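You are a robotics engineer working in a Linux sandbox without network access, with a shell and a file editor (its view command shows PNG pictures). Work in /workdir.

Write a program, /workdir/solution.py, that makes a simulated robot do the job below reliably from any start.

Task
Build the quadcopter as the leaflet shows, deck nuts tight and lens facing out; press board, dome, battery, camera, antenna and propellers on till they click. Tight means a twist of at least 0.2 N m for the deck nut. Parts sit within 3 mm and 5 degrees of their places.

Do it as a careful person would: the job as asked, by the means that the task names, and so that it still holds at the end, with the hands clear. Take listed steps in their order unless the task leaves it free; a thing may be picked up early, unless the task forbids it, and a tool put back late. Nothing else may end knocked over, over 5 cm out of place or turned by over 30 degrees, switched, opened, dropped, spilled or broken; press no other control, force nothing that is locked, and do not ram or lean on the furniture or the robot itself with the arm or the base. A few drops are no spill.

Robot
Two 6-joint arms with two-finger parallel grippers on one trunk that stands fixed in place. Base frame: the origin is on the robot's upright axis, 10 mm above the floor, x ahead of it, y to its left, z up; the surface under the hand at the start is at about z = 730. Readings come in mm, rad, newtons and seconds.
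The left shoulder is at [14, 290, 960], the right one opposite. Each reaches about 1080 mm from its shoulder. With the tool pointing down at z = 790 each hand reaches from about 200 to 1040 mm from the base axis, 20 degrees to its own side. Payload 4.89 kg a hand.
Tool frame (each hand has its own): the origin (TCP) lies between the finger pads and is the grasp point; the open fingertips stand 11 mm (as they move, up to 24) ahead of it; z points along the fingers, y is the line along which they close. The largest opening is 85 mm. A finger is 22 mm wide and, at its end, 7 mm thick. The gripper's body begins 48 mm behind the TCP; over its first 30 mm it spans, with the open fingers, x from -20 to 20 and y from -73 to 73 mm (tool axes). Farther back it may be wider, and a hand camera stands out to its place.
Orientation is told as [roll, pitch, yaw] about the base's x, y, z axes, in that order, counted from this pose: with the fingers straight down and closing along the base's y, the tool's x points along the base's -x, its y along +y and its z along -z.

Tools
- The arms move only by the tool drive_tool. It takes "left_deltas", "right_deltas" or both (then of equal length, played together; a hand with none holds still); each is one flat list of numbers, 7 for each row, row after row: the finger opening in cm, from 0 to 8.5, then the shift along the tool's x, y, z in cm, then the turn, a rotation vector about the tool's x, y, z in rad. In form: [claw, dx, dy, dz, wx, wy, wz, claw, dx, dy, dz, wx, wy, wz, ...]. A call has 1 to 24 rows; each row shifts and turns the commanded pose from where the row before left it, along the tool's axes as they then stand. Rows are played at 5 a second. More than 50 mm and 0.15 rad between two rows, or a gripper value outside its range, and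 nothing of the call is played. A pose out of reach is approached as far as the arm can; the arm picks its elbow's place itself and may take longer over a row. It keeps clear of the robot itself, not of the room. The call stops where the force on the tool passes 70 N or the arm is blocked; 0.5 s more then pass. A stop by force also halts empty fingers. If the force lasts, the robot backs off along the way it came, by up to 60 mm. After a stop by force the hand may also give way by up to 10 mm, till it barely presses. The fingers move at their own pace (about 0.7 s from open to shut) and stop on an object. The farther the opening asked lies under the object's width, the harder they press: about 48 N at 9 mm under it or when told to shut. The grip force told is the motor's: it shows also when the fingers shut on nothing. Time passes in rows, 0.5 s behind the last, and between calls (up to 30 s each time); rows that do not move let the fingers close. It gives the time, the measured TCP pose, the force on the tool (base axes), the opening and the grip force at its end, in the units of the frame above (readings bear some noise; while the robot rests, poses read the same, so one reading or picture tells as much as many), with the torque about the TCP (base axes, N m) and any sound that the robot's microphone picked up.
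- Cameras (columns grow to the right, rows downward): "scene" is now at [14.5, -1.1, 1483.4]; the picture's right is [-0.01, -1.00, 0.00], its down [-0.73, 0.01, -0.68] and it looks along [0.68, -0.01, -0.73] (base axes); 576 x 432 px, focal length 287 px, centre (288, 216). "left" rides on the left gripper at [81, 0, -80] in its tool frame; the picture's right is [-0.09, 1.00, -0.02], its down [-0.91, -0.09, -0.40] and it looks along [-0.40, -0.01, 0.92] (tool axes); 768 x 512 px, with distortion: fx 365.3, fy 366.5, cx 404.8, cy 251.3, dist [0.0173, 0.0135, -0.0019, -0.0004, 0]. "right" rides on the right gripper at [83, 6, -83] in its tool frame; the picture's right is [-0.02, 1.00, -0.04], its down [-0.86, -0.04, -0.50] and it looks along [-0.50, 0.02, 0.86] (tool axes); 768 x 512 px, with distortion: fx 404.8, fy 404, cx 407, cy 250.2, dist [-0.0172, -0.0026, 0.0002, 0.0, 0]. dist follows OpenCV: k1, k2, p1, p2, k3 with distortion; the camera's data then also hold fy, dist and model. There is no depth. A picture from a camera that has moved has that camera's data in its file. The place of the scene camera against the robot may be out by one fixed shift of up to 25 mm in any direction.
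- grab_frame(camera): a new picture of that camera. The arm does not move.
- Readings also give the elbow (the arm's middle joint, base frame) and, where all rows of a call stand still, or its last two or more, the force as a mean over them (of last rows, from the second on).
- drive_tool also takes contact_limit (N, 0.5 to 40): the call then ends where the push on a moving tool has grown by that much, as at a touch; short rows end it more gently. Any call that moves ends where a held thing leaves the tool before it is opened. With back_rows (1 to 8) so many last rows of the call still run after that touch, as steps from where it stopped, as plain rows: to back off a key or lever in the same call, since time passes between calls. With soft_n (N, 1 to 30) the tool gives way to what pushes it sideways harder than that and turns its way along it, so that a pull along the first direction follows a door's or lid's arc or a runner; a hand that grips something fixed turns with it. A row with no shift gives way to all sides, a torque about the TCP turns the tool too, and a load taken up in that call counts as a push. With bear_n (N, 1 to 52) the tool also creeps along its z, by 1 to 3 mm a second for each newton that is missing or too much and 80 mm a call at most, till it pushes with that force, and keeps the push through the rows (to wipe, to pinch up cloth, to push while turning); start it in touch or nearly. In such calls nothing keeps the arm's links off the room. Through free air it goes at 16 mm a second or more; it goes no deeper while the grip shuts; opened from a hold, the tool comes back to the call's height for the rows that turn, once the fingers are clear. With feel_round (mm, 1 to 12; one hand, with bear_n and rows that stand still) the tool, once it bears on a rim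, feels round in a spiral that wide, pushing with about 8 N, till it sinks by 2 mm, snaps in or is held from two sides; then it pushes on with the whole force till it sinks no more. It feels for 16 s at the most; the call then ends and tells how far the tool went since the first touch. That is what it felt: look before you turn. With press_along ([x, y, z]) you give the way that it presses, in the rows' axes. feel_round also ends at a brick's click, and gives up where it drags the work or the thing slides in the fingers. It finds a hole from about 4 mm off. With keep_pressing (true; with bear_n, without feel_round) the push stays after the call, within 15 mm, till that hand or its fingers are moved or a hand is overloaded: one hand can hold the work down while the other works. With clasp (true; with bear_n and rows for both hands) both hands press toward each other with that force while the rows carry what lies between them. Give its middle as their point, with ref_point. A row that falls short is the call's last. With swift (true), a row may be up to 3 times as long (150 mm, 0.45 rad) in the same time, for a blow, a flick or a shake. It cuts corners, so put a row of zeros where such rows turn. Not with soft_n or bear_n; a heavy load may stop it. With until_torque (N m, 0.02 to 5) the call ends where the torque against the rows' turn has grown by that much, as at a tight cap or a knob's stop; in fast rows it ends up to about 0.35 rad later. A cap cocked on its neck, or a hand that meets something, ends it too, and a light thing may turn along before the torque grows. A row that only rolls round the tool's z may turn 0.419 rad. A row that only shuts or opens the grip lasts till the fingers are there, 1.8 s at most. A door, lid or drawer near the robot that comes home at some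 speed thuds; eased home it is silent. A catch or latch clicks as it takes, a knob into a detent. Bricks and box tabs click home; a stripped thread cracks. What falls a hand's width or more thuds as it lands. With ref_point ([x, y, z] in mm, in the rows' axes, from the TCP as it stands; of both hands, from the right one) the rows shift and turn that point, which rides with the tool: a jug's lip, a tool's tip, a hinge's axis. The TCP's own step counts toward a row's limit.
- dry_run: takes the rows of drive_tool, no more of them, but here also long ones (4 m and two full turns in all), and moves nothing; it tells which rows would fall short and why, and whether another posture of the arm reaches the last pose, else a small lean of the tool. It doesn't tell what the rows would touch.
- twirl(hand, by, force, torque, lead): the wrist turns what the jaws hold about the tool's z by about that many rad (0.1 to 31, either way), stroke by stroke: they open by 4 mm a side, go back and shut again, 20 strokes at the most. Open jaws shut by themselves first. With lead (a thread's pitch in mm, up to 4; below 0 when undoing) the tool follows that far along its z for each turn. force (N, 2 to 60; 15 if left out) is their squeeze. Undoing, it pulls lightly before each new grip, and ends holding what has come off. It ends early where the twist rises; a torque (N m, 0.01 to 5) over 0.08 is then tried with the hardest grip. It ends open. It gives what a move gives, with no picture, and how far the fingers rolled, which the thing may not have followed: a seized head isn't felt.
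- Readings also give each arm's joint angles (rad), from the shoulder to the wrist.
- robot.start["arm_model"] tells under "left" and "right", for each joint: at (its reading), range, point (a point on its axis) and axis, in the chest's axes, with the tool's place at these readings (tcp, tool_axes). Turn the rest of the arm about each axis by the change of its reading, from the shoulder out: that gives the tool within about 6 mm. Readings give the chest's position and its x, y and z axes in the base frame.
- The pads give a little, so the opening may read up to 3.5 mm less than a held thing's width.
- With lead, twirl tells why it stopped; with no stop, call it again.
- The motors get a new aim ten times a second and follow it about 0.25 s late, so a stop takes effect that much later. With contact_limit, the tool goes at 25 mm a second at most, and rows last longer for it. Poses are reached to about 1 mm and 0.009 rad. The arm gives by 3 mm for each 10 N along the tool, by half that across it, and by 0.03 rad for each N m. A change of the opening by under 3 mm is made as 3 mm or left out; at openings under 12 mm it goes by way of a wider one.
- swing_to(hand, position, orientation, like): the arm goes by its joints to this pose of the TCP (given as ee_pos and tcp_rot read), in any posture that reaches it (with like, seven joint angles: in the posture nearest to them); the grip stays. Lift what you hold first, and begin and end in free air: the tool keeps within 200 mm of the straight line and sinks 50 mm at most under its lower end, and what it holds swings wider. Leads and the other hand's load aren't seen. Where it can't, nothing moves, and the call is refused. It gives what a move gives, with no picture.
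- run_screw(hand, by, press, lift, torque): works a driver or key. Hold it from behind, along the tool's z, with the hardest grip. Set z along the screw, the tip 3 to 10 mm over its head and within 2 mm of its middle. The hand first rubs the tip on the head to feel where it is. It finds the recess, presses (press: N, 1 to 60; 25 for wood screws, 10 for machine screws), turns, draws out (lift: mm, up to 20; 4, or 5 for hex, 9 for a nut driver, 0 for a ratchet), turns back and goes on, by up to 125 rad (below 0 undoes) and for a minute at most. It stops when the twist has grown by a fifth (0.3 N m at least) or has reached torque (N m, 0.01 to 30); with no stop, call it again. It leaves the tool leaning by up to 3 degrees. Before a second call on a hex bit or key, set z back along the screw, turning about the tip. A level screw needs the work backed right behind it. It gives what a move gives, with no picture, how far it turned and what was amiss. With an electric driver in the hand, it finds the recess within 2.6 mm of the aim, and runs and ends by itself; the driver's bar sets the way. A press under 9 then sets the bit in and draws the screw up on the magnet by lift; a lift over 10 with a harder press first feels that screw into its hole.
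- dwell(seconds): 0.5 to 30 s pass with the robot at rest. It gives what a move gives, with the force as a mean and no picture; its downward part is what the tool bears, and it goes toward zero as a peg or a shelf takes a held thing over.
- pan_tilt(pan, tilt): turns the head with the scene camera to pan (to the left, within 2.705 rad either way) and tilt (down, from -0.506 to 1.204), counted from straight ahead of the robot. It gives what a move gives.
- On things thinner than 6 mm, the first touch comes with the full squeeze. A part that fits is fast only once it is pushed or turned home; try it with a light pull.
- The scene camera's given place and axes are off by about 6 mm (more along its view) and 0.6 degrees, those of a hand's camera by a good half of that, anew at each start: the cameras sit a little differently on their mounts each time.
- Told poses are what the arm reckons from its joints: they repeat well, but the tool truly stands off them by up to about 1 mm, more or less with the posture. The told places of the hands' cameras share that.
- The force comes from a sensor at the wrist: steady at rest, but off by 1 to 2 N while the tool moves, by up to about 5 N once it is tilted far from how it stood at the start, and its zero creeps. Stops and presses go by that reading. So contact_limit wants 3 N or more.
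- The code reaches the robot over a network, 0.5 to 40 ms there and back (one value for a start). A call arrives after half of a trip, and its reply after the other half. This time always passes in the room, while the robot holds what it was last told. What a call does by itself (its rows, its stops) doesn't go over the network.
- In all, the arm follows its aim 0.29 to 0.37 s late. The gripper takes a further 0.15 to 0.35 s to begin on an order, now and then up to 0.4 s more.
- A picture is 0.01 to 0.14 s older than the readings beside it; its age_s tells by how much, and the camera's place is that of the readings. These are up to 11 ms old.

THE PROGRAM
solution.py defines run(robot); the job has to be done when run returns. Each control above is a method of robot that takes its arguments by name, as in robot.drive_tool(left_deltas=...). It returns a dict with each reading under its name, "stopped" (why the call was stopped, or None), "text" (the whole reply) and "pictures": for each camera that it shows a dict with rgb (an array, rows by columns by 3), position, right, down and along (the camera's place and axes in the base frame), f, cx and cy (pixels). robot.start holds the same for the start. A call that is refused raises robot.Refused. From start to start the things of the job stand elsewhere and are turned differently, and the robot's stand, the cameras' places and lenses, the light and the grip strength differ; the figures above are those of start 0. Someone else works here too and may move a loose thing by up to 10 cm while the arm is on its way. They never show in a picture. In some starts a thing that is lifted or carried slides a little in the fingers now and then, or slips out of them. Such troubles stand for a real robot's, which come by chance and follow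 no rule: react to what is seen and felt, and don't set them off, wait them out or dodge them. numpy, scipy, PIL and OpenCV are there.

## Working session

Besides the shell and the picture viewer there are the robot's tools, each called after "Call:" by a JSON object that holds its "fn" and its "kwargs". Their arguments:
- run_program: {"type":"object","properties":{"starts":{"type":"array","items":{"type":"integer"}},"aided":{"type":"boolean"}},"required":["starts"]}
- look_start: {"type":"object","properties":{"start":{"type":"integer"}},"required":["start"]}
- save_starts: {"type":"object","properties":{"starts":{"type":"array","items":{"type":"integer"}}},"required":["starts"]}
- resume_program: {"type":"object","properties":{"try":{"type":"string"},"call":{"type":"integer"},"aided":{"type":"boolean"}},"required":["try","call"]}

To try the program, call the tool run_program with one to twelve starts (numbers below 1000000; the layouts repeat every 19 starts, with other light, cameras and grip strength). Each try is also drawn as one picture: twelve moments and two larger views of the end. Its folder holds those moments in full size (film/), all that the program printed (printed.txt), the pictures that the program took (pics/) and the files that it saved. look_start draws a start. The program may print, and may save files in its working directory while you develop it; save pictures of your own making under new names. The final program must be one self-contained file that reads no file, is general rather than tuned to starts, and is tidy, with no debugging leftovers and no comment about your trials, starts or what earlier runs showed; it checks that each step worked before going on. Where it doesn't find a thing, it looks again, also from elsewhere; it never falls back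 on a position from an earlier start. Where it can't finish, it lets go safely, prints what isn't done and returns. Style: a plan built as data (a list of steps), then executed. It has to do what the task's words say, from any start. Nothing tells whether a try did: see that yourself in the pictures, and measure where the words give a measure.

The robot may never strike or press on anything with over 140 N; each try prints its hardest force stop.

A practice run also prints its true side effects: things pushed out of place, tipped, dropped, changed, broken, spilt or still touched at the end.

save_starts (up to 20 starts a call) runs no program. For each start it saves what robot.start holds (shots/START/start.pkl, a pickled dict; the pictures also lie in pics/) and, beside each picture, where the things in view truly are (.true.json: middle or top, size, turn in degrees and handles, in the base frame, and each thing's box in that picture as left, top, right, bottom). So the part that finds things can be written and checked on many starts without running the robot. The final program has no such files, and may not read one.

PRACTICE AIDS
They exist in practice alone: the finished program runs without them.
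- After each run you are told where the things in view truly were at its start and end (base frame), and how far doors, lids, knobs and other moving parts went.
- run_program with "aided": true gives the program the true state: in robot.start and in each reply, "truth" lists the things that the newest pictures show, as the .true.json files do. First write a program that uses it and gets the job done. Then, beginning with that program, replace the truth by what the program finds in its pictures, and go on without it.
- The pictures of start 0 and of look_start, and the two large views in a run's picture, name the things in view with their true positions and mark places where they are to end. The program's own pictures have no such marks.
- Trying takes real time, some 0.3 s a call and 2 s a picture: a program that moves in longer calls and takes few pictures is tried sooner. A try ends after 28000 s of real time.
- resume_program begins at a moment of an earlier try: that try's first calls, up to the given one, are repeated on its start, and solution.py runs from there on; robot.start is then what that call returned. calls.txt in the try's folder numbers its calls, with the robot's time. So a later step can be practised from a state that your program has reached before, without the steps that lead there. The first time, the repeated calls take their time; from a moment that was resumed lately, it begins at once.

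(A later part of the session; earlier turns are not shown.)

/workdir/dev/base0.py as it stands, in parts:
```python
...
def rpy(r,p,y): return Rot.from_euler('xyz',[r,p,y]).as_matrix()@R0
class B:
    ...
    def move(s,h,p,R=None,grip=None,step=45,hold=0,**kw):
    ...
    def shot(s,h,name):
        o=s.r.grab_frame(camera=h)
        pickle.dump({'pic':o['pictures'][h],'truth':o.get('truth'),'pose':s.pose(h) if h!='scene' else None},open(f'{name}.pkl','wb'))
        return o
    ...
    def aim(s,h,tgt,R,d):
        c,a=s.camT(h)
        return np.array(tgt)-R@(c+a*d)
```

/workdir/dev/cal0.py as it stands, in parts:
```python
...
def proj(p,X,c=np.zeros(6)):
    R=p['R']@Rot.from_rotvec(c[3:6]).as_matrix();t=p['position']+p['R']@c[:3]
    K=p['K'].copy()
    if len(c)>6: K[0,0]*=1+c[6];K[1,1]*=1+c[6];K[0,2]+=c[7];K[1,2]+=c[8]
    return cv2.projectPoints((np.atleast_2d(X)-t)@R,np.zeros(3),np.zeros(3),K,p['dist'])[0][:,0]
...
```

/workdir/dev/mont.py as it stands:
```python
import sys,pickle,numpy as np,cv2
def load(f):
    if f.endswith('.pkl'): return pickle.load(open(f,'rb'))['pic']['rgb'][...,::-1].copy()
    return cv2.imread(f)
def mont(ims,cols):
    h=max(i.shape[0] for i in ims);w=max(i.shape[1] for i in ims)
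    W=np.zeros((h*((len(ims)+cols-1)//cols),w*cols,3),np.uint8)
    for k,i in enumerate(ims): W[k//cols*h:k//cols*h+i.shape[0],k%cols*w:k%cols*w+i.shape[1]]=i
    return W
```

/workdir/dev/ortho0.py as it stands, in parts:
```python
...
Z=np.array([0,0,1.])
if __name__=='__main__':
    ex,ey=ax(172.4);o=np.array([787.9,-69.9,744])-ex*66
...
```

View /workdir/v/a.png

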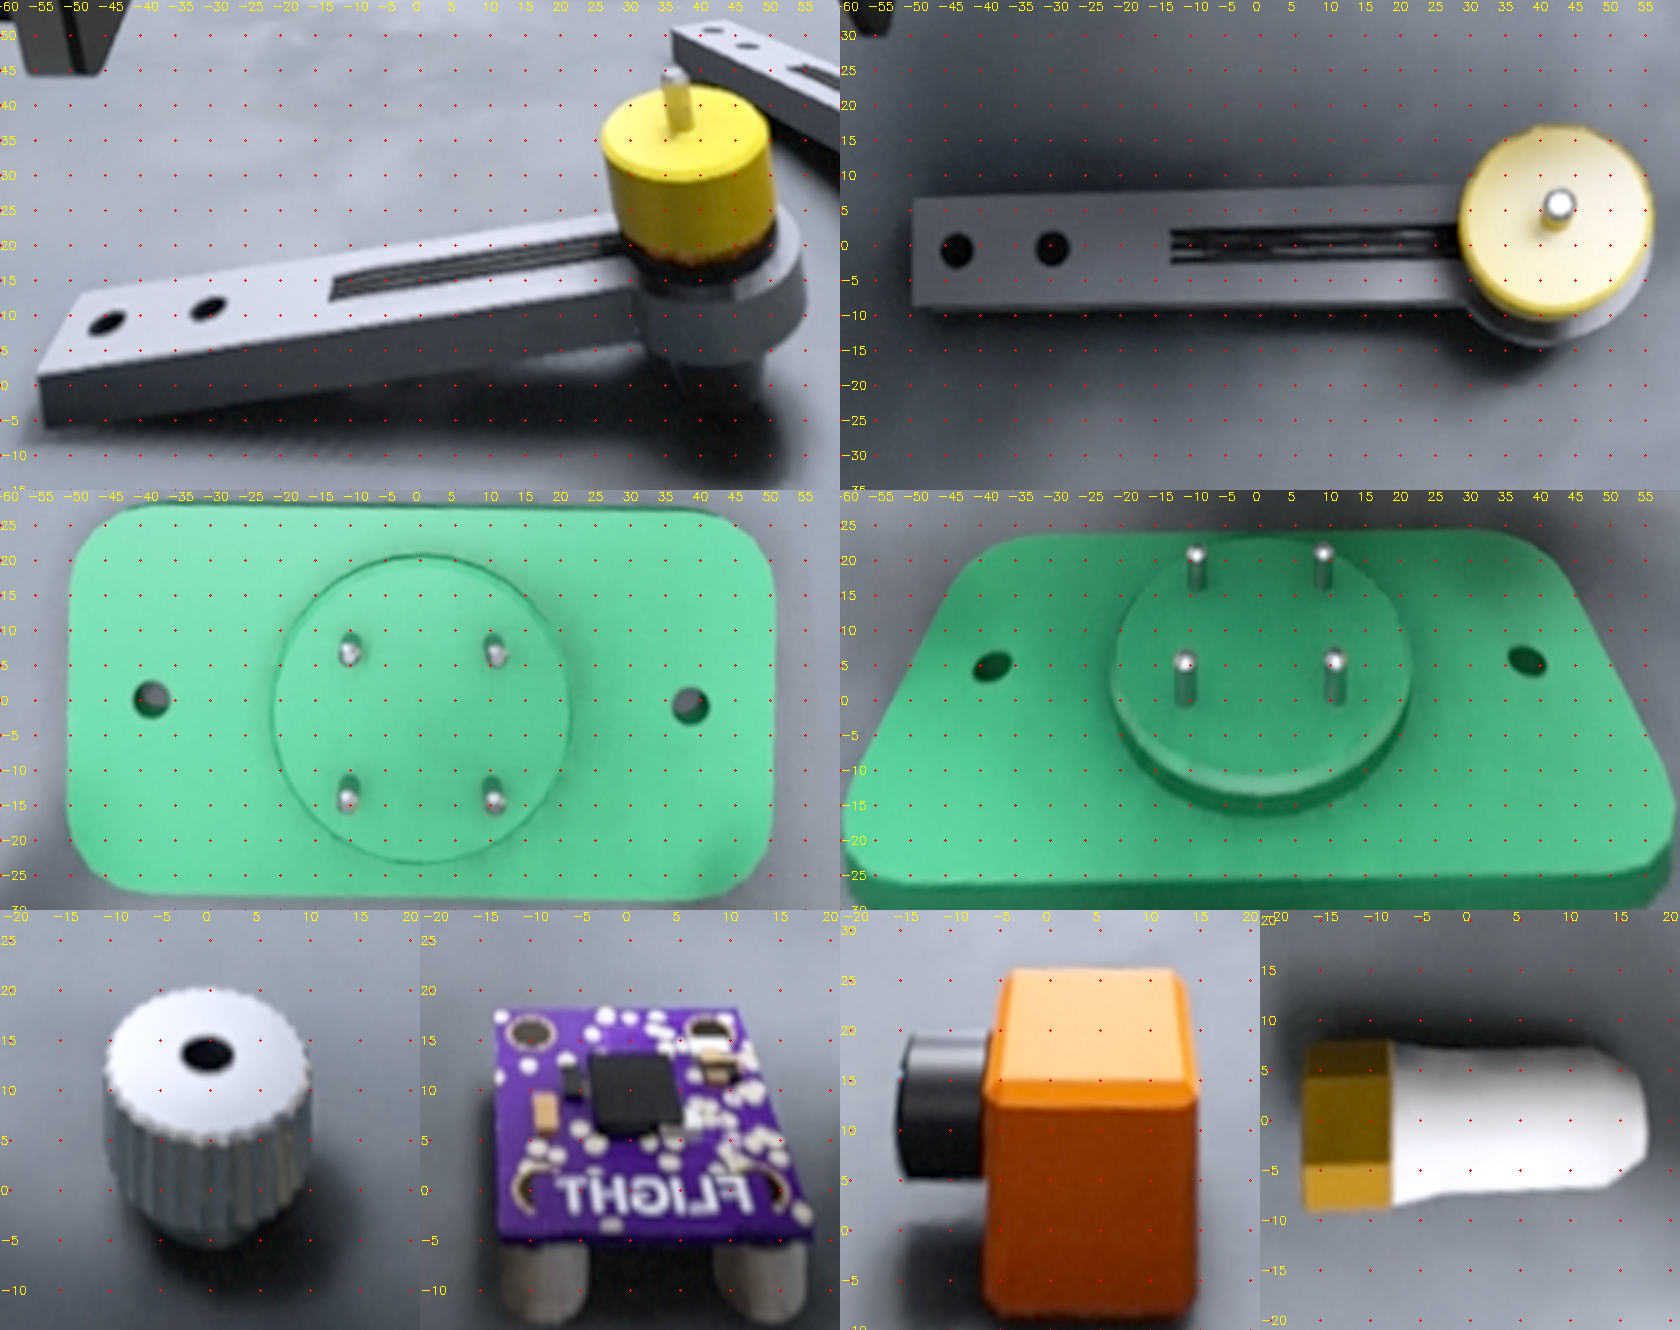

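```bash
cd /workdir; mkdir -p src; cat > src/a_geom.py <<'E'
import itertools
from dataclasses import dataclass, field, replace

import cv2
import numpy as np
from scipy.optimize import least_squares
from scipy.spatial import ConvexHull
from scipy.spatial.transform import Rotation

# ----------------------------------------------------------------------------
# Poses: 4 x 4 matrices, in mm and rad
# ----------------------------------------------------------------------------


def shift(x=0.0, y=0.0, z=0.0):
    pose = np.eye(4)
    pose[:3, 3] = x, y, z
    return pose


def turn(x=0.0, y=0.0, z=0.0):
    pose = np.eye(4)
    pose[:3, :3] = cv2.Rodrigues(np.array([x, y, z], float))[0]
    return pose


def nudge(six):
    """The pose for a shift and a rotation vector."""
    return shift(*six[:3]) @ turn(*six[3:6])


def inverse(pose):
    back = np.eye(4)
    back[:3, :3] = pose[:3, :3].T
    back[:3, 3] = -back[:3, :3] @ pose[:3, 3]
    return back


def apply(pose, points):
    return np.asarray(points, float) @ pose[:3, :3].T + pose[:3, 3]


def rotvec(pose):
    return Rotation.from_matrix(pose[:3, :3]).as_rotvec()


def apart(a, b):
    """Distance and angle between two poses."""
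    step = inverse(a) @ b
    return norm(step[:3, 3]), norm(rotvec(step))


def heading(pose):
    return float(np.arctan2(pose[1, 0], pose[0, 0]))


def tilt(pose):
    return float(np.arccos(np.clip(pose[2, 2], -1, 1)))


def wrap(angle):
    return (angle + np.pi) % (2 * np.pi) - np.pi


def norm(vector):
    return np.linalg.norm(vector, axis=-1)


def unit(vector):
    return vector / np.maximum(norm(vector), 1e-9)[..., None]


# ----------------------------------------------------------------------------
# Shapes: unions of convex solids, with points sampled along their edges
# ----------------------------------------------------------------------------


def ring(radius, z=0.0, at=(0.0, 0.0), sides=24):
    angle = np.arange(sides) * 2 * np.pi / sides
    return np.c_[at[0] + radius * np.cos(angle), at[1] + radius * np.sin(angle), np.full(sides, z)]


def oblong(half_x, half_y, z=0.0, at=(0.0, 0.0)):
    return np.array([[at[0] + i * half_x, at[1] + j * half_y, z] for i, j in ((1, 1), (-1, 1), (-1, -1), (1, -1))])


def lathe(profile, at=(0.0, 0.0), sides=24):
    return np.vstack([ring(radius, z, at, sides) for radius, z in profile])


def slab(outline, bottom, top):
    return np.array([[x, y, z] for z in (bottom, top) for x, y in outline])


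def block(half_x, half_y, bottom, top, at=(0.0, 0.0), bevel=0.0):
    if not bevel:
        return np.vstack([oblong(half_x, half_y, z, at) for z in (bottom, top)])
    faces = [oblong(half_x - bevel, half_y - bevel, z, at) for z in (bottom, top)]
    for z in (bottom + bevel, top - bevel):
        faces += [oblong(half_x, half_y - bevel, z, at), oblong(half_x - bevel, half_y, z, at)]
    return np.vstack(faces)


def mirrored(outline):
    return list(outline) + [(x, -y) for x, y in outline]


class Shape:
    """Convex solids (each given by its corners) and marks (closed outlines drawn on a face, anticlockwise)."""

    def __init__(self, solids, marks=(), pitch=1.5):
        self.solids = [np.asarray(corners, float) for corners in solids]
        self.corners = np.vstack(self.solids + [np.asarray(mark, float) for mark in marks])
        edges, planes, first = [], [], 0
        for index, corners in enumerate(self.solids):
            hull = ConvexHull(corners)
            planes.append(np.unique(hull.equations.round(4), axis=0))
            for face, neighbours in enumerate(hull.neighbors):
                for opposite, other in enumerate(neighbours):
                    left, right = hull.equations[face, :3], hull.equations[other, :3]
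                    if face < other and left @ right < 0.9995:
                        a, b = np.delete(hull.simplices[face], opposite) + first
                        edges.append((a, b, left, right, left @ right < 0.8, index))
            first += len(corners)
        for index, mark in enumerate(marks, len(self.solids)):
            normal = unit(np.cross(mark[1] - mark[0], mark[2] - mark[1]))
            edges += [(first + k, first + (k + 1) % len(mark), normal, normal, True, index) for k in range(len(mark))]
            first += len(mark)
        a, b, left, right, sharp, owner = (np.array(column) for column in zip(*edges))
        count = np.maximum(1, np.round(norm(self.corners[a] - self.corners[b]) / pitch)).astype(int)
        edge = np.repeat(np.arange(len(count)), count)
        self.ends = a[edge], b[edge], np.concatenate([(np.arange(n) + 0.5) / n for n in count])[:, None]
        span = self.corners[b[edge]] - self.corners[a[edge]]
        self.points = self.corners[a[edge]] + self.ends[2] * span
        self.tangents = unit(span)
        self.weights = np.sqrt(norm(span) / count[edge] / pitch)
        self.left, self.right, self.sharp, self.owner = left[edge], right[edge], sharp[edge], owner[edge]
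        self.planes = np.vstack(planes)
        self.firsts = np.cumsum([0] + [len(p) for p in planes[:-1]])
        self.middle = (self.corners.min(0) + self.corners.max(0)) / 2
        self.radius = float(norm(self.corners - self.middle).max())

    def hides(self, points, eye, swell):
        """Which points lie behind the shape, grown by swell, as seen from the eye (all in its own axes)."""
        normals = self.planes[:, :3].T.astype(np.float32)
        height = points.astype(np.float32) @ normals + (self.planes[:, 3] - swell).astype(np.float32)
        rate = (eye - points).astype(np.float32) @ normals
        crossing = -height / np.where(np.abs(rate) < 1e-6, 1e-6, rate)
        enters = np.maximum.reduceat(np.where(rate < 0, crossing, 0), self.firsts, axis=1)
        leaves = np.minimum.reduceat(np.where(rate < 0, 1, crossing), self.firsts, axis=1)
        return (np.maximum(enters, 0) < leaves).any(axis=1)

    def distance(self, points):
        """How far the points lie outside the shape, at least."""
        height = points @ self.planes[:, :3].T + self.planes[:, 3]
        return np.maximum.reduceat(height, self.firsts, axis=1).min(axis=1)

    def seen_edges(self, eye):
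        """Indices of the sampled points on creases and outlines that the eye sees."""
        sight = eye - self.points
        left, right = (sight * self.left).sum(1) > 0, (sight * self.right).sum(1) > 0
        index = np.flatnonzero((left != right) | (self.sharp & left))
        return index[~self.hides(self.points[index], eye, -0.12)]
E
cat > src/c_view.py <<'E'


# ----------------------------------------------------------------------------
# Pictures, and fitting shapes to their edges
# ----------------------------------------------------------------------------


def sample(image, pixels, mode=cv2.INTER_LINEAR):
    """The image's values at pixels of any array shape; zero outside it."""
    flat = np.asarray(pixels, np.float32).reshape(-1, 2)
    padded = np.resize(flat, (-(-len(flat) // 1024), 1024, 2))
    values = cv2.remap(image, padded, None, mode).reshape(-1, *image.shape[2:])
    return values[:len(flat)].reshape(pixels.shape[:-1] + image.shape[2:])


class View:
    """One picture with its camera's pose, and the bodies (shape, pose, swell) that block the sight."""

    def __init__(self, picture, correction=np.eye(4)):
        self.rgb = np.ascontiguousarray(picture["rgb"], np.float32)
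        u, _, v = np.linalg.svd(np.column_stack([picture["right"], picture["down"], picture["along"]]))
        self.told = shift(*picture["position"])
        self.told[:3, :3] = u @ v
        self.pose = self.told @ correction
        self.focal = np.array([picture["f"], picture.get("fy", picture["f"])])
        self.centre = np.array([picture["cx"], picture["cy"]])
        self.lens = np.asarray(picture.get("dist", np.zeros(5)), float)
        self.blockers = []
        self.fields = {}

    @property
    def eye(self):
        return self.pose[:3, 3]

    def project(self, points, camera=None):
        local = apply(inverse(self.pose if camera is None else camera), points)
        depth = np.maximum(local[..., 2], 1.0)
        x, y = np.clip(local[..., 0] / depth, -1.6, 1.6), np.clip(local[..., 1] / depth, -1.2, 1.2)
        k1, k2, p1, p2, k3 = self.lens
        r2 = x * x + y * y
        radial = 1 + r2 * (k1 + r2 * (k2 + r2 * k3))
        bent = (x * radial + 2 * p1 * x * y + p2 * (r2 + 2 * x * x), y * radial + p1 * (r2 + 2 * y * y) + 2 * p2 * x * y)
        return np.stack(bent, -1) * self.focal + self.centre

    def onto_plane(self, pixels, z):
        """Where the rays through the pixels meet the level plane at height z."""
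        flat = (np.asarray(pixels, float).reshape(-1, 1, 2) - self.centre) / self.focal
        straight = cv2.undistortPoints(flat, np.eye(3), self.lens)[:, 0]
        rays = np.c_[straight, np.ones(len(straight))] @ self.pose[:3, :3].T
        points = self.eye + rays * ((z - self.eye[2]) / np.minimum(rays[:, 2:], -1e-3))
        return points.reshape(np.shape(pixels)[:-1] + (3,))

    def sees(self, points, others=(), border=4):
        """Which points are inside the picture and not behind a blocker or one of the other bodies."""
        pixels = self.project(points)
        seen = ((pixels > border) & (pixels < np.array(self.rgb.shape[1::-1]) - 1 - border)).all(-1)
        for shape, pose, swell in [*self.blockers, *others]:
            if seen.any():
                back = inverse(pose)
                seen[seen] = ~shape.hides(apply(back, points[seen]), apply(back, self.eye), swell)
        return seen

    def edges_of(self, shape, pose, others=()):
        index = shape.seen_edges(apply(inverse(pose), self.eye))
        return index[self.sees(apply(pose, shape.points[index]), others)]

    def trace(self, shape, pose, index):
        """Pixels of a shape's edge points, and the edges' normals in the picture."""
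        pixels = self.project(apply(pose, shape.points[index]))
        along = unit(self.project(apply(pose, shape.points[index] + 0.1 * shape.tangents[index])) - pixels)
        return pixels, np.c_[-along[:, 1], along[:, 0]]

    def edge_field(self, blur):
        """Cosine and sine of twice the edge normal's angle, scaled by the edge's (saturating) strength."""
        if blur not in self.fields:
            if blur:
                self.fields[blur] = cv2.GaussianBlur(self.edge_field(0), (0, 0), blur)
            else:
                smooth = cv2.GaussianBlur(self.rgb, (0, 0), 0.6)
                gx, gy = (cv2.Scharr(smooth, -1, dx, 1 - dx, scale=1 / 32) for dx in (1, 0))
                xx, xy, yy = (gx * gx).mean(2), (gx * gy).mean(2), (gy * gy).mean(2)
                strength = xx + yy
                level = 0.5 * (strength + cv2.dilate(strength, np.ones((3, 3)))) + 25
                self.fields[0] = np.dstack([xx - yy, 2 * xy]) / level[..., None]
        return self.fields[blur]

    def agreement(self, pixels, normals, blur=0):
        """From -1 to 1: how well the picture's edges run along the given ones."""
        values = sample(self.edge_field(blur), pixels)
        return values[..., 0] * (normals[:, 0] ** 2 - normals[:, 1] ** 2) + values[..., 1] * 2 * normals.prod(1)

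    def nearest_edges(self, pixels, normals, reach):
        """For each pixel, the offset along its normal to the likeliest edge, and a confidence from 0 to 1."""
        steps = np.arange(-reach - 1.5, reach + 1.75, 0.5)
        along = np.c_[normals[:, 1], -normals[:, 0]]
        grid = pixels[:, None] + normals[:, None] * steps[:, None]
        profile = sum(sample(self.rgb, grid + side * along[:, None], cv2.INTER_CUBIC) for side in (-1, 0, 1)) / 3
        slope = np.sqrt(((profile[:, 3:] - profile[:, :-3]) ** 2).mean(2)) / 1.5
        places = steps[1:-4] + 0.75
        before, peak, after = slope[:, :-2], slope[:, 1:-1], slope[:, 2:]
        merit = np.where((peak >= before) & (peak > after), np.sqrt(peak) * np.exp(-(places / reach) ** 2), 0)
        best = np.arange(len(pixels)), merit.argmax(1)
        bend = np.minimum(before[best] + after[best] - 2 * peak[best], -1e-6)
        offset = places[best[1]] + 0.25 * np.clip((before[best] - after[best]) / bend, -1, 1)
        return offset, (merit[best] > 0) * peak[best] ** 2 / (peak[best] ** 2 + 64)


@dataclass
class Match:
    """Edge points of a shape, and the lines in one picture on which they should lie."""
    view: View
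    index: np.ndarray
    points: np.ndarray
    targets: np.ndarray
    normals: np.ndarray
    weights: np.ndarray

    @classmethod
    def find(cls, view, shape, pose, reach, others=()):
        index = view.edges_of(shape, pose, others)
        if len(index) < 6:
            return None
        pixels, normals = view.trace(shape, pose, index)
        offset, confidence = view.nearest_edges(pixels, normals, reach)
        targets = pixels + offset[:, None] * normals
        return cls(view, index, shape.points[index], targets, normals, confidence * shape.weights[index])

    def errors(self, points, slack, camera=None):
        """Weighted distances in pixels, with those far over the slack toned down."""
        miss = ((self.view.project(points, camera) - self.targets) * self.normals).sum(1)
        return self.weights * miss / np.sqrt(1 + (miss / slack) ** 2) ** 0.75
E
cat > dev/models_p.py <<'E'
# parametric models for measuring
def frame(top=13.6,th=5,xf=80,yf=16,xf2=49,w=34.2,xr2=-82.5,xr=-101.5,yr=9,p1=22.3,p2=37.2,pr=2.2,ph=6.5,st=38,sr=2.1,sh=18,cx=66.7,cw=10.4,co=13.4,bh=4.2,bx=-67.5,bw=12.3,bo=15.3,bl=28.2,blo=31.2,ax=-92.8,ar=3.0,ah=7.5,px=3.7,py=2.3,pd=4.9,bev=0.8):
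    S=[slab(mirrored([(xf,yf),(xf2,w),(xr2,w),(xr,yr)]),top-th,top)]
    for r in (p1,p2):
        for i in (1,-1):
            for j in (1,-1): S.append(lathe([(pr,top),(pr,top+ph-1),(pr-0.8,top+ph)],(i*r*.7071,j*r*.7071),12))
    for i in (1,-1): S.append(lathe([(sr,top),(sr,top+sh-1),(sr-.7,top+sh)],(i*st,0),12))
    S.append(lathe([(ar,top),(ar,top+ah-1),(ar-.8,top+ah)],(ax,0),12))
    for x,a,ao,b,bo_ in ((cx,cw,co,cw,co),(bx,bw,bo,bl,blo)):
        for i in (1,-1):
            S.append(block((ao-a)/2,bo_,top-bev,top+bh,(x+i*(a+ao)/2,0),bev))
            S.append(block(ao,(bo_-b)/2,top-bev,top+bh,(x,i*(b+bo_)/2),bev))
    return S,[oblong(px,py,top+.1,(x,i*pd)) for x in (cx,bx) for i in (1,-1)]
def arm(x0=-14,w=8,th=7,h=7.4,hr=2.5,mx=77.5,R=13.5,mr=11.5,m0=10.5,m1=24,br=10.5,sr=2,s1=31.5,f0=5,f1=7,wx=25,wy=2.5,wz=1.3):
    S=[slab(mirrored([(x0,w),(mx,w)]),0,th),lathe([(R,0),(R,th)],(mx,0),32),lathe([(br,th),(br,m0)],(mx,0)),lathe([(mr,m0),(mr,m1-1),(mr-1,m1)],(mx,0),32),
       lathe([(sr,m1),(sr,s1-.7),(sr-.6,s1)],(mx,0),12),lathe([(f0,-13.6),(f1,0)],(mx,0),16),slab(mirrored([(wx,wy),(mx-9,wy)]),th,th+wz)]
    return S,[ring(hr,th,(i*h,0),12) for i in (1,-1)]
def plate(a=50,b=27.4,c=12,th=4.5,R=21,bz=8.8,bev=1,p=9.9,pr=1.5,pz=14.7,h=38,hr=2.6):
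    out=[(i*(a-c+c*np.cos(t)),j*(b-c+c*np.sin(t))) for i in (1,-1) for j in (1,-1) for t in np.linspace(0,np.pi/2,5)]
    S=[slab(out,0,th),lathe([(R,th),(R,bz-bev),(R-bev,bz)],sides=40)]+[lathe([(pr,bz),(pr,pz-.7),(pr-.6,pz)],(i*p,j*p),10) for i in (1,-1) for j in (1,-1)]
    return S,[ring(hr,th,(i*h,0),12) for i in (1,-1)]
def nut(R=9.8,z0=4,z1=13.7,cr=5.5,hr=2.5):
    return [lathe([(R,z0),(R,z1)],sides=32),lathe([(cr,0),(cr,z0)],sides=16)],[ring(hr,z1,sides=12)]
def board(a=13.6,z0=7.5,z1=9.2,fr=4,c=4,cz=11):
    return [block(a,a,z0,z1),block(c,c,z1,cz)]+[lathe([(fr,0),(fr,z0)],(i*9.9,j*9.9),16) for i in (1,-1) for j in (1,-1)],[]
def dome(R=24.5,z0=17,r1=21.5,z1=25,r2=13,z2=31,z3=33.3):
    return [lathe([(R,0),(R,z0),(r1,z1),(r2,z2),(1,z3)],sides=40)],[]
def batt(a=27.3,b=11.7,h=20.4,bev=1.5,la=21.5,lb=9):
    return [block(a,b,0,h,bevel=bev)],[oblong(la,lb,h)]
def cam(a=9.8,b=9.8,h=21.4,bev=1.2,lr=6,lz=12,lx=18.5):
    return [block(a,b,0,h,bevel=bev),apply(shift(z=lz)@turn(y=np.pi/2),lathe([(lr,a),(lr,lx)],sides=20))],[]
def ant(hr=8.3,hz=8.5,r0=7.4,r1=6.5,z1=14,z2=29.5,r3=4,z3=33.2):
    return [lathe([(hr,0),(hr,hz)],sides=6),lathe([(r0,hz),(r1,z1),(r1-2,z1+3)]),lathe([(r1-2,z1-3),(r1,z1),(r1,z2),(r3,z3)])],[]
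def prop(R=7.8,z0=10,r1=6,z1=13.6,r2=3,z2=15.5,bz=7,w0=3,w1=6.5,x1=24,w2=5.5,x2=35,w3=2,x3=44,pitch=0.3,tw=0.0):
    S=[lathe([(R,0),(R,z0),(r1,z1),(r2,z2),(.3,z2+.5)])]
    b=slab(mirrored([(7,w0),(x1,w1),(x2,w2),(x3,w3)]),-.4,.4)
    return S+[apply(turn(z=a)@shift(z=bz)@turn(x=pitch),b) for a in (0,np.pi)],[]
E
cat > dev/tools.py <<'E'
import pickle,glob,inspect,sys,json
sys.path.append('/workdir/dev')
from mont import mont
np.set_printoptions(suppress=True,precision=2,linewidth=200)
def overlay(v,bodies,size=400,pad=8,dots=True):
    px=[v.trace(s,p,v.edges_of(s,p))[0] for s,p in bodies]
    a=np.vstack(px)
    if len(a)==0: return np.zeros((size,size,3),np.uint8)
    c=(a.min(0)+a.max(0))/2;r=(a.max(0)-a.min(0)).max()/2+pad;k=size/2/r
    M=np.array([[k,0,size/2-k*c[0]],[0,k,size/2-k*c[1]]])
    im=cv2.warpAffine(np.ascontiguousarray(v.rgb[...,::-1]).clip(0,255).astype(np.uint8),M,(size,size),flags=cv2.INTER_CUBIC)
    for q,col in zip(px,itertools.cycle([(255,0,255),(0,255,0),(255,255,0),(0,128,255)])):
        for u in q@M[:,:2].T+M[:,2]:
            if dots: cv2.circle(im,(int(round(u[0]*4)),int(round(u[1]*4))),3,col,-1,cv2.LINE_AA,2)
    return im
E
cat > dev/measure.py <<'E'
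for f in ['src/a_geom.py','src/c_view.py','dev/models_p.py','dev/tools.py']: exec(open(f).read())
import os
C=np.array([-1.3486,-8.2802,1.3918,0.0003,-0.0043,0.0036])
if os.path.exists('dev/C0.npy'): C=np.load('dev/C0.npy')
ZT=730.4
d=np.radians
INIT={'frame':shift(854.9,-78.8,ZT)@turn(z=d(-7.6)),'arm':shift(676,31,ZT)@turn(z=d(-18.7))@shift(-37.5,-.3,2.2)@turn(y=d(-9)),
'plate':shift(676,-112,ZT)@turn(z=d(-45.5)),'nut':shift(650,262,ZT),'board':shift(847,103,ZT)@turn(z=d(-124)),'dome':shift(572,-195,ZT),
'batt':shift(741,-334,ZT)@turn(z=d(108)),'cam':shift(778,-211,ZT)@turn(z=d(170))@shift(-4.3),'ant':shift(632,-422,737)@turn(z=d(111))@turn(y=d(93))@shift(z=-16.6)@turn(z=d(30)),
'prop':shift(680,-250,ZT)@turn(z=d(-25))}
def measure(name,fixed=(),calib=False,free=(0,1,5)):
    fn=globals()[name];par={k:v.default for k,v in inspect.signature(fn).parameters.items()}
    keys=[k for k in par if k not in fixed];p0=np.array([par[k] for k in keys],float)
    V=[]
    for f in sorted(glob.glob(f'runs/00[34]_start0/{name}[0-9].pkl')):
        D=pickle.load(open(f,'rb'));v=View(D['pic'],nudge(C));T=shift(*D['pose'][0]);T[:3,:3]=D['pose'][1]
        v.blockers=[(Shape([block(12,10,-60,12,(0,i*52))]),T,1.5) for i in (1,-1)];V.append(v)
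    pose=INIT[name];n=len(keys);free=list(free)
    x=np.r_[p0,np.zeros(6),C,np.zeros(3*len(V))];x0=x.copy()
    sg=np.r_[np.full(n,0.7),[5 if i in free else 1e-5 for i in range(6)],np.full(6,1 if calib else 1e-6),np.full(3*len(V),0.05)]
    def un(x): return fn(**{**par,**dict(zip(keys,x[:n]))}),pose@nudge(x[n:n+6]),[shift(*x[n+12+3*i:n+15+3*i])@v.told@nudge(x[n+6:n+12]) for i,v in enumerate(V)]
    for reach in (5,3,2,1.5,1.5):
        m,P,cs=un(x);sh=Shape(*m)
        for v,c in zip(V,cs): v.pose=c
        Ms=[Match.find(v,sh,P,reach) for v in V]
        def res(x):
            m,P,cs=un(x);co=np.vstack(list(m[0])+list(m[1]));a,b,t=sh.ends
            return np.concatenate([M.errors(apply(P,co[a[M.index]]*(1-t[M.index])+co[b[M.index]]*t[M.index]),reach/3,c) for M,c in zip(Ms,cs) if M]+[(x-x0)/sg])
        x=least_squares(res,x,x_scale='jac',max_nfev=8).x
    m,P,cs=un(x);sh=Shape(*m)
    print(name,','.join(f'{k}={v:.2f}' for k,v in zip(keys,x)))
    print('  pose',P[:3,3],np.degrees(heading(P)).round(2),np.degrees(tilt(P)).round(2),'mid',apply(P,sh.middle),'size',np.ptp(sh.corners,axis=0),'viewshift',np.abs(x[n+12:]).max().round(2))
    if calib: print(x[n+6:n+12]*[1,1,1,1000,1000,1000]);np.save('dev/C0.npy',x[n+6:n+12]);print(x[n+12:].reshape(-1,3).T)
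    return [overlay(v,[(sh,P)],800 if name in('frame',) else 400) for v in V]
if __name__=='__main__':
    if sys.argv[1]=='frame':
        ims=measure('frame',calib=True)
        cv2.imwrite('v/a.png',mont([ims[i] for i in (4,8)],2))
    else:
        out=[]
        for nm in sys.argv[1:]:
            ims=measure(nm,free=(0,1,2,3,4,5) if nm in('arm','ant') else (0,1,5))
            out+=ims[-2:] if nm!='arm' else ims[2:6]
        cv2.imwrite('v/a.png',mont(out,4))
E
time python3 dev/measure.py frame
```

```text
frame top=13.89,th=0.16,xf=80.42,yf=15.78,xf2=49.16,w=34.38,xr2=-83.35,xr=-101.97,yr=8.92,p1=22.57,p2=37.28,pr=2.35,ph=7.31,st=38.25,sr=2.27,sh=18.17,cx=66.73,cw=10.79,co=12.63,bh=4.74,bx=-67.60,bw=12.78,bo=14.45,bl=28.49,blo=30.16,ax=-93.16,ar=2.94,ah=7.74,px=3.64,py=2.16,pd=4.91,bev=0.01
  pose [854.92 -78.9  730.4 ] -7.55 0.0 mid [844.24 -77.49 753.29] size [182.39  68.77  18.33] viewshift 0.14
[-1.27 -7.62  0.89  2.99 -4.79  3.14]
[[ 0.06 -0.01 -0.13 -0.03  0.01 -0.01  0.04  0.02 -0.05 -0.    0.14  0.03 -0.06 -0.01]
 [ 0.01 -0.14  0.03 -0.01  0.01 -0.09  0.04  0.06  0.02  0.02 -0.   -0.01  0.11 -0.05]
 [ 0.02 -0.02  0.02  0.01  0.01 -0.04  0.07  0.04  0.   -0.13  0.01 -0.01 -0.    0.03]]
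real	0m30.320s
user	0m41.500s
sys	0m1.086s
```

View /workdir/v/a.png

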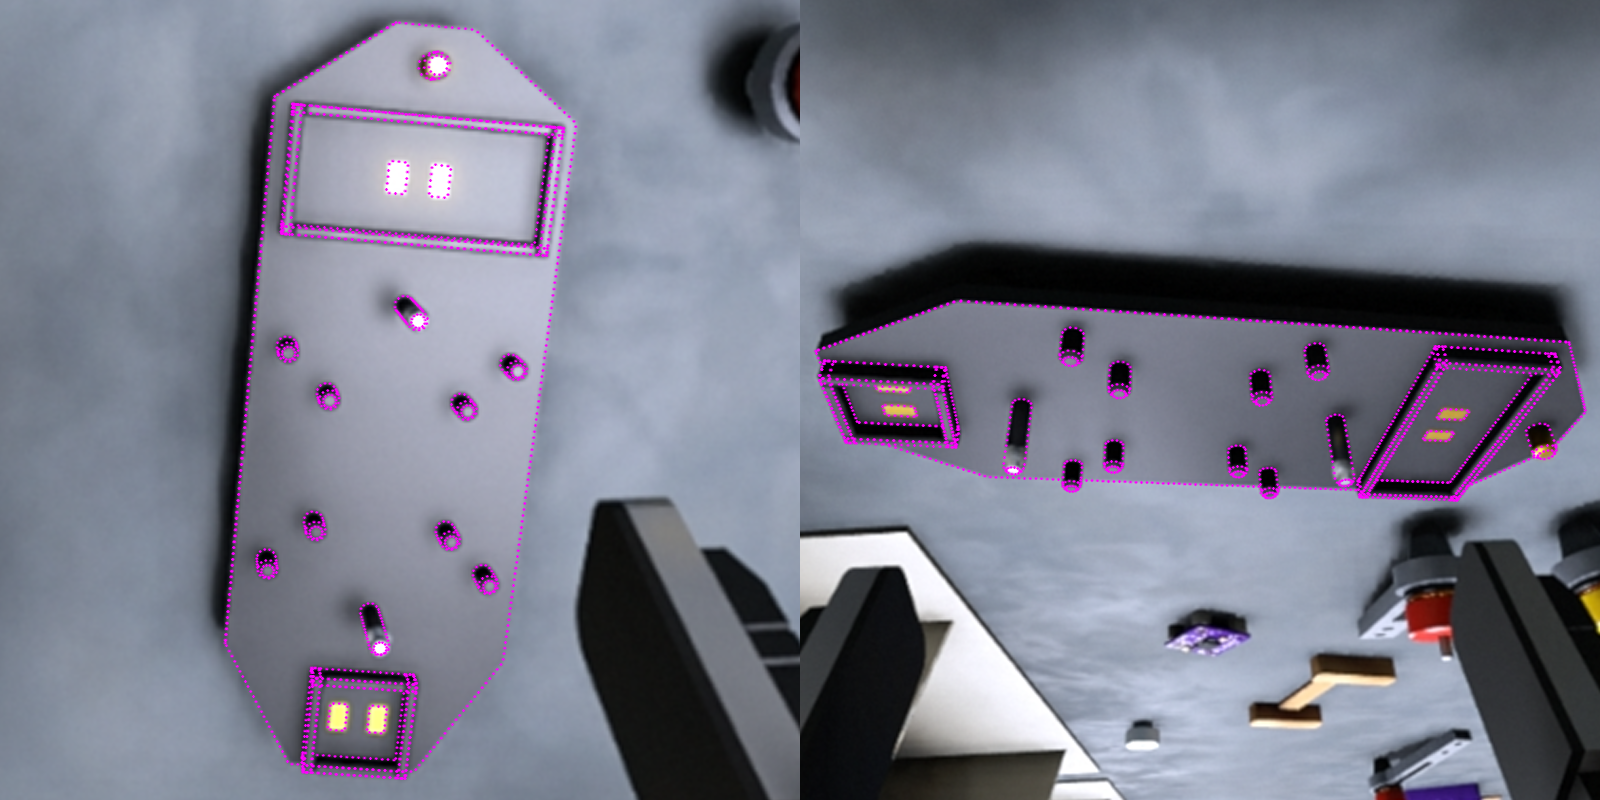

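```bash
cd /workdir; export OMP_NUM_THREADS=1; time python3 dev/measure.py arm plate nut board dome batt cam ant prop
```

```text
arm x0=-14.34,w=7.98,th=7.92,h=7.37,hr=2.65,mx=78.06,R=13.74,mr=11.73,m0=9.22,m1=23.85,br=10.55,sr=1.92,s1=31.51,f0=5.51,f1=7.06,wx=25.07,wy=2.60,wz=0.37
  pose [641.8   42.86 732.66] -19.48 8.93 mid [676.55  30.52 747.51] size [106.14  27.49  45.11] viewshift 0.13
plate a=50.17,b=27.57,c=11.94,th=5.30,R=21.32,bz=9.17,bev=1.00,p=9.82,pr=1.45,pz=15.08,h=38.29,hr=2.70
  pose [ 675.99 -112.21  730.4 ] -45.66 0.0 mid [ 675.99 -112.21  737.94] size [100.35  55.13  15.08] viewshift 0.11
nut R=9.91,z0=5.21,z1=14.15,cr=5.70,hr=2.67
  pose [650.32 261.77 730.4 ] 11.31 0.0 mid [650.32 261.77 737.48] size [19.82 19.82 14.15] viewshift 0.02
board a=13.78,z0=8.67,z1=8.84,fr=3.90,c=4.22,cz=11.02
  pose [847.35 103.26 730.4 ] -124.22 0.0 mid [847.35 103.26 735.91] size [27.6  27.6  11.02] viewshift 0.04
dome R=24.40,z0=16.38,r1=21.35,z1=24.92,r2=12.63,z2=30.40,z3=33.30
  pose [ 572.4  -194.61  730.4 ] -0.89 0.0 mid [ 572.4  -194.61  747.05] size [48.8 48.8 33.3] viewshift 0.02
batt a=27.59,b=11.90,h=20.96,bev=2.04,la=21.58,lb=8.75
  pose [ 740.91 -334.71  730.4 ] 107.97 0.0 mid [ 740.91 -334.71  740.88] size [55.18 23.8  20.96] viewshift 0.16
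cam a=9.86,b=9.86,h=22.02,bev=1.49,lr=5.87,lz=13.12,lx=18.57
  pose [ 782.1  -212.43  730.4 ] 169.54 0.0 mid [ 777.82 -211.64  741.41] size [28.42 19.72 22.02] viewshift 0.05
ant hr=7.30,hz=8.54,r0=7.13,r1=6.22,z1=14.28,z2=29.38,r3=3.97,z3=33.47
  pose [ 638.06 -437.37  738.64] -153.42 93.68 mid [ 632.14 -421.75  737.56] size [14.59 14.26 33.47] viewshift 0.04
prop R=7.88,z0=10.47,r1=6.29,z1=13.60,r2=3.00,z2=15.50,bz=5.00,w0=3.85,w1=7.54,x1=23.46,w2=6.50,x2=35.18,w3=3.25,x3=44.11,pitch=-0.36,tw=-0.00
  pose [ 680.89 -250.46  730.4 ] -25.1 0.0 mid [ 680.89 -250.46  738.4 ] size [88.22 15.76 16.  ] viewshift 0.06
real	0m18.205s
user	0m17.999s
sys	0m0.260s
```

View /workdir/v/a.png

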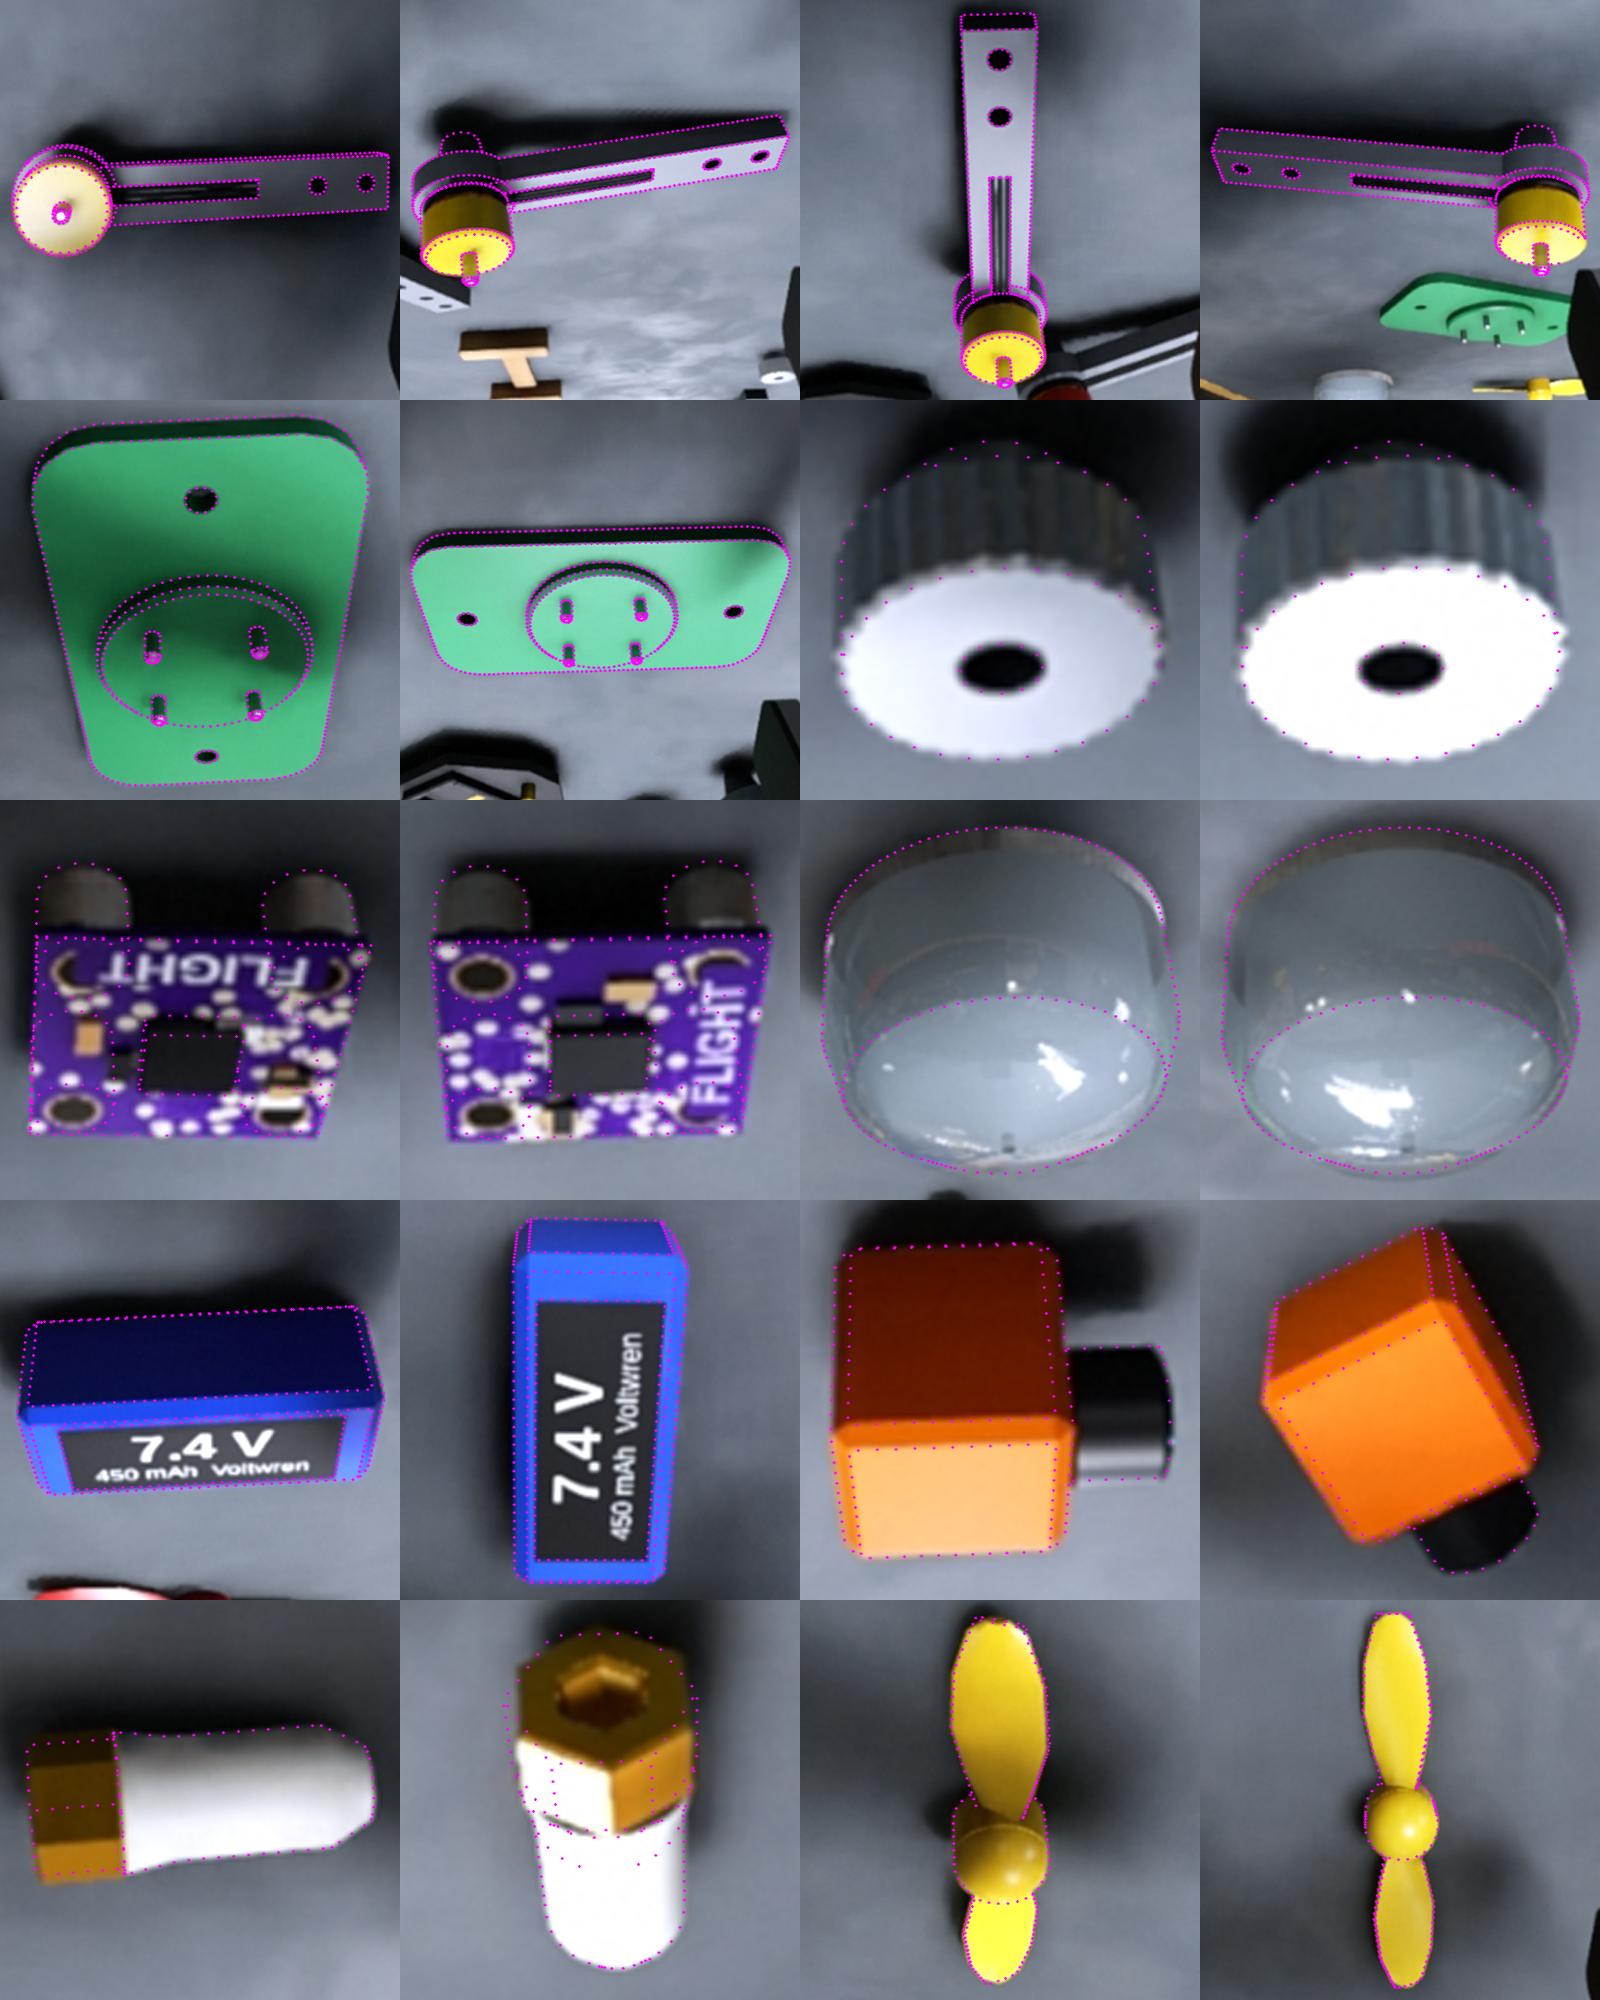

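```bash
cd /workdir; cat dev/base0.py > solution.py; cat >> solution.py <<'E'
def run(robot):
    b=B(robot)
    def pr(tag,o,h='right'): print(tag,o['clock'],o[h+'_ee_pos'],o[h+'_tcp_rot'],o[h+'_ft_force'],o[h+'_grip_width'],o[h+'_grasp_force'],o['stopped'],{k:v for k,v in o.items() if k not in robot.start and 'allow' not in k})
    b.move('left',[600,180,830],rpy(0,0,0),hold=2)
    R=rpy(0,-0.9,1.5708)
    b.move('right',b.aim('right',[570,180,920],R,330),R,hold=2)
    b.shot('right','g_side85');b.shot('left','own85')
    b.move('left',[600,180,830],rpy(0,0,1.5708),hold=2)
    for w in (85,60,40,20,0):
        o=b.move('left',[600,180,830],grip=w,hold=6);pr(w,o,'left')
        o=b.shot('right',f'g_front{w}');b.shot('left',f'own{w}')
    b.move('left',[450,450,1000],rpy(0,0,0))
    for j,(p,yaw) in enumerate([(-0.3,0),(-0.3,1.5),(0.2,0)]):
        R=rpy(0,p,yaw);q=b.aim('right',[513,-283,738],R,145)
        b.move('right',q+[0,0,70],R);b.move('right',q,R,hold=2);b.shot('right',f'rprop{j}');b.move('right',q+[0,0,70],R)
    pr('m',b.move('right',[600,-330,790],rpy(0,0,0),grip=0,hold=4))
    pr('m',b.move('right',[600,-330,765],rpy(0,0,0),grip=0,hold=2))
    def d(tag,rows,**kw):
        b.last=robot.drive_tool(right_deltas=[x for z in rows for x in [0,0,0,z/10,0,0,0]],**kw);pr(tag,b.last)
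    d('touch',[1]*20,contact_limit=4)
    d('hold',[0,0,0]);d('+1',[1.5,0,0]);d('+3',[3,0,0]);d('up',[-10,0,0])
    d('touchfast',[20],contact_limit=4);d('hold',[0,0,0]);d('up',[-5,0,0])
    d('bear',[0]*10,bear_n=10);d('hold',[0,0,0]);d('bear',[0]*10,bear_n=40);d('hold',[0,0,0]);d('up',[-10,0,0]);d('up',[-30,0,0])
    print(robot.dry_run(right_deltas=[0,-80,0,0,0,0,0])['text'])
    print(robot.dry_run(right_deltas=[0,-10,0,0,0,0,0]))
E
```

```text
(no output)
```

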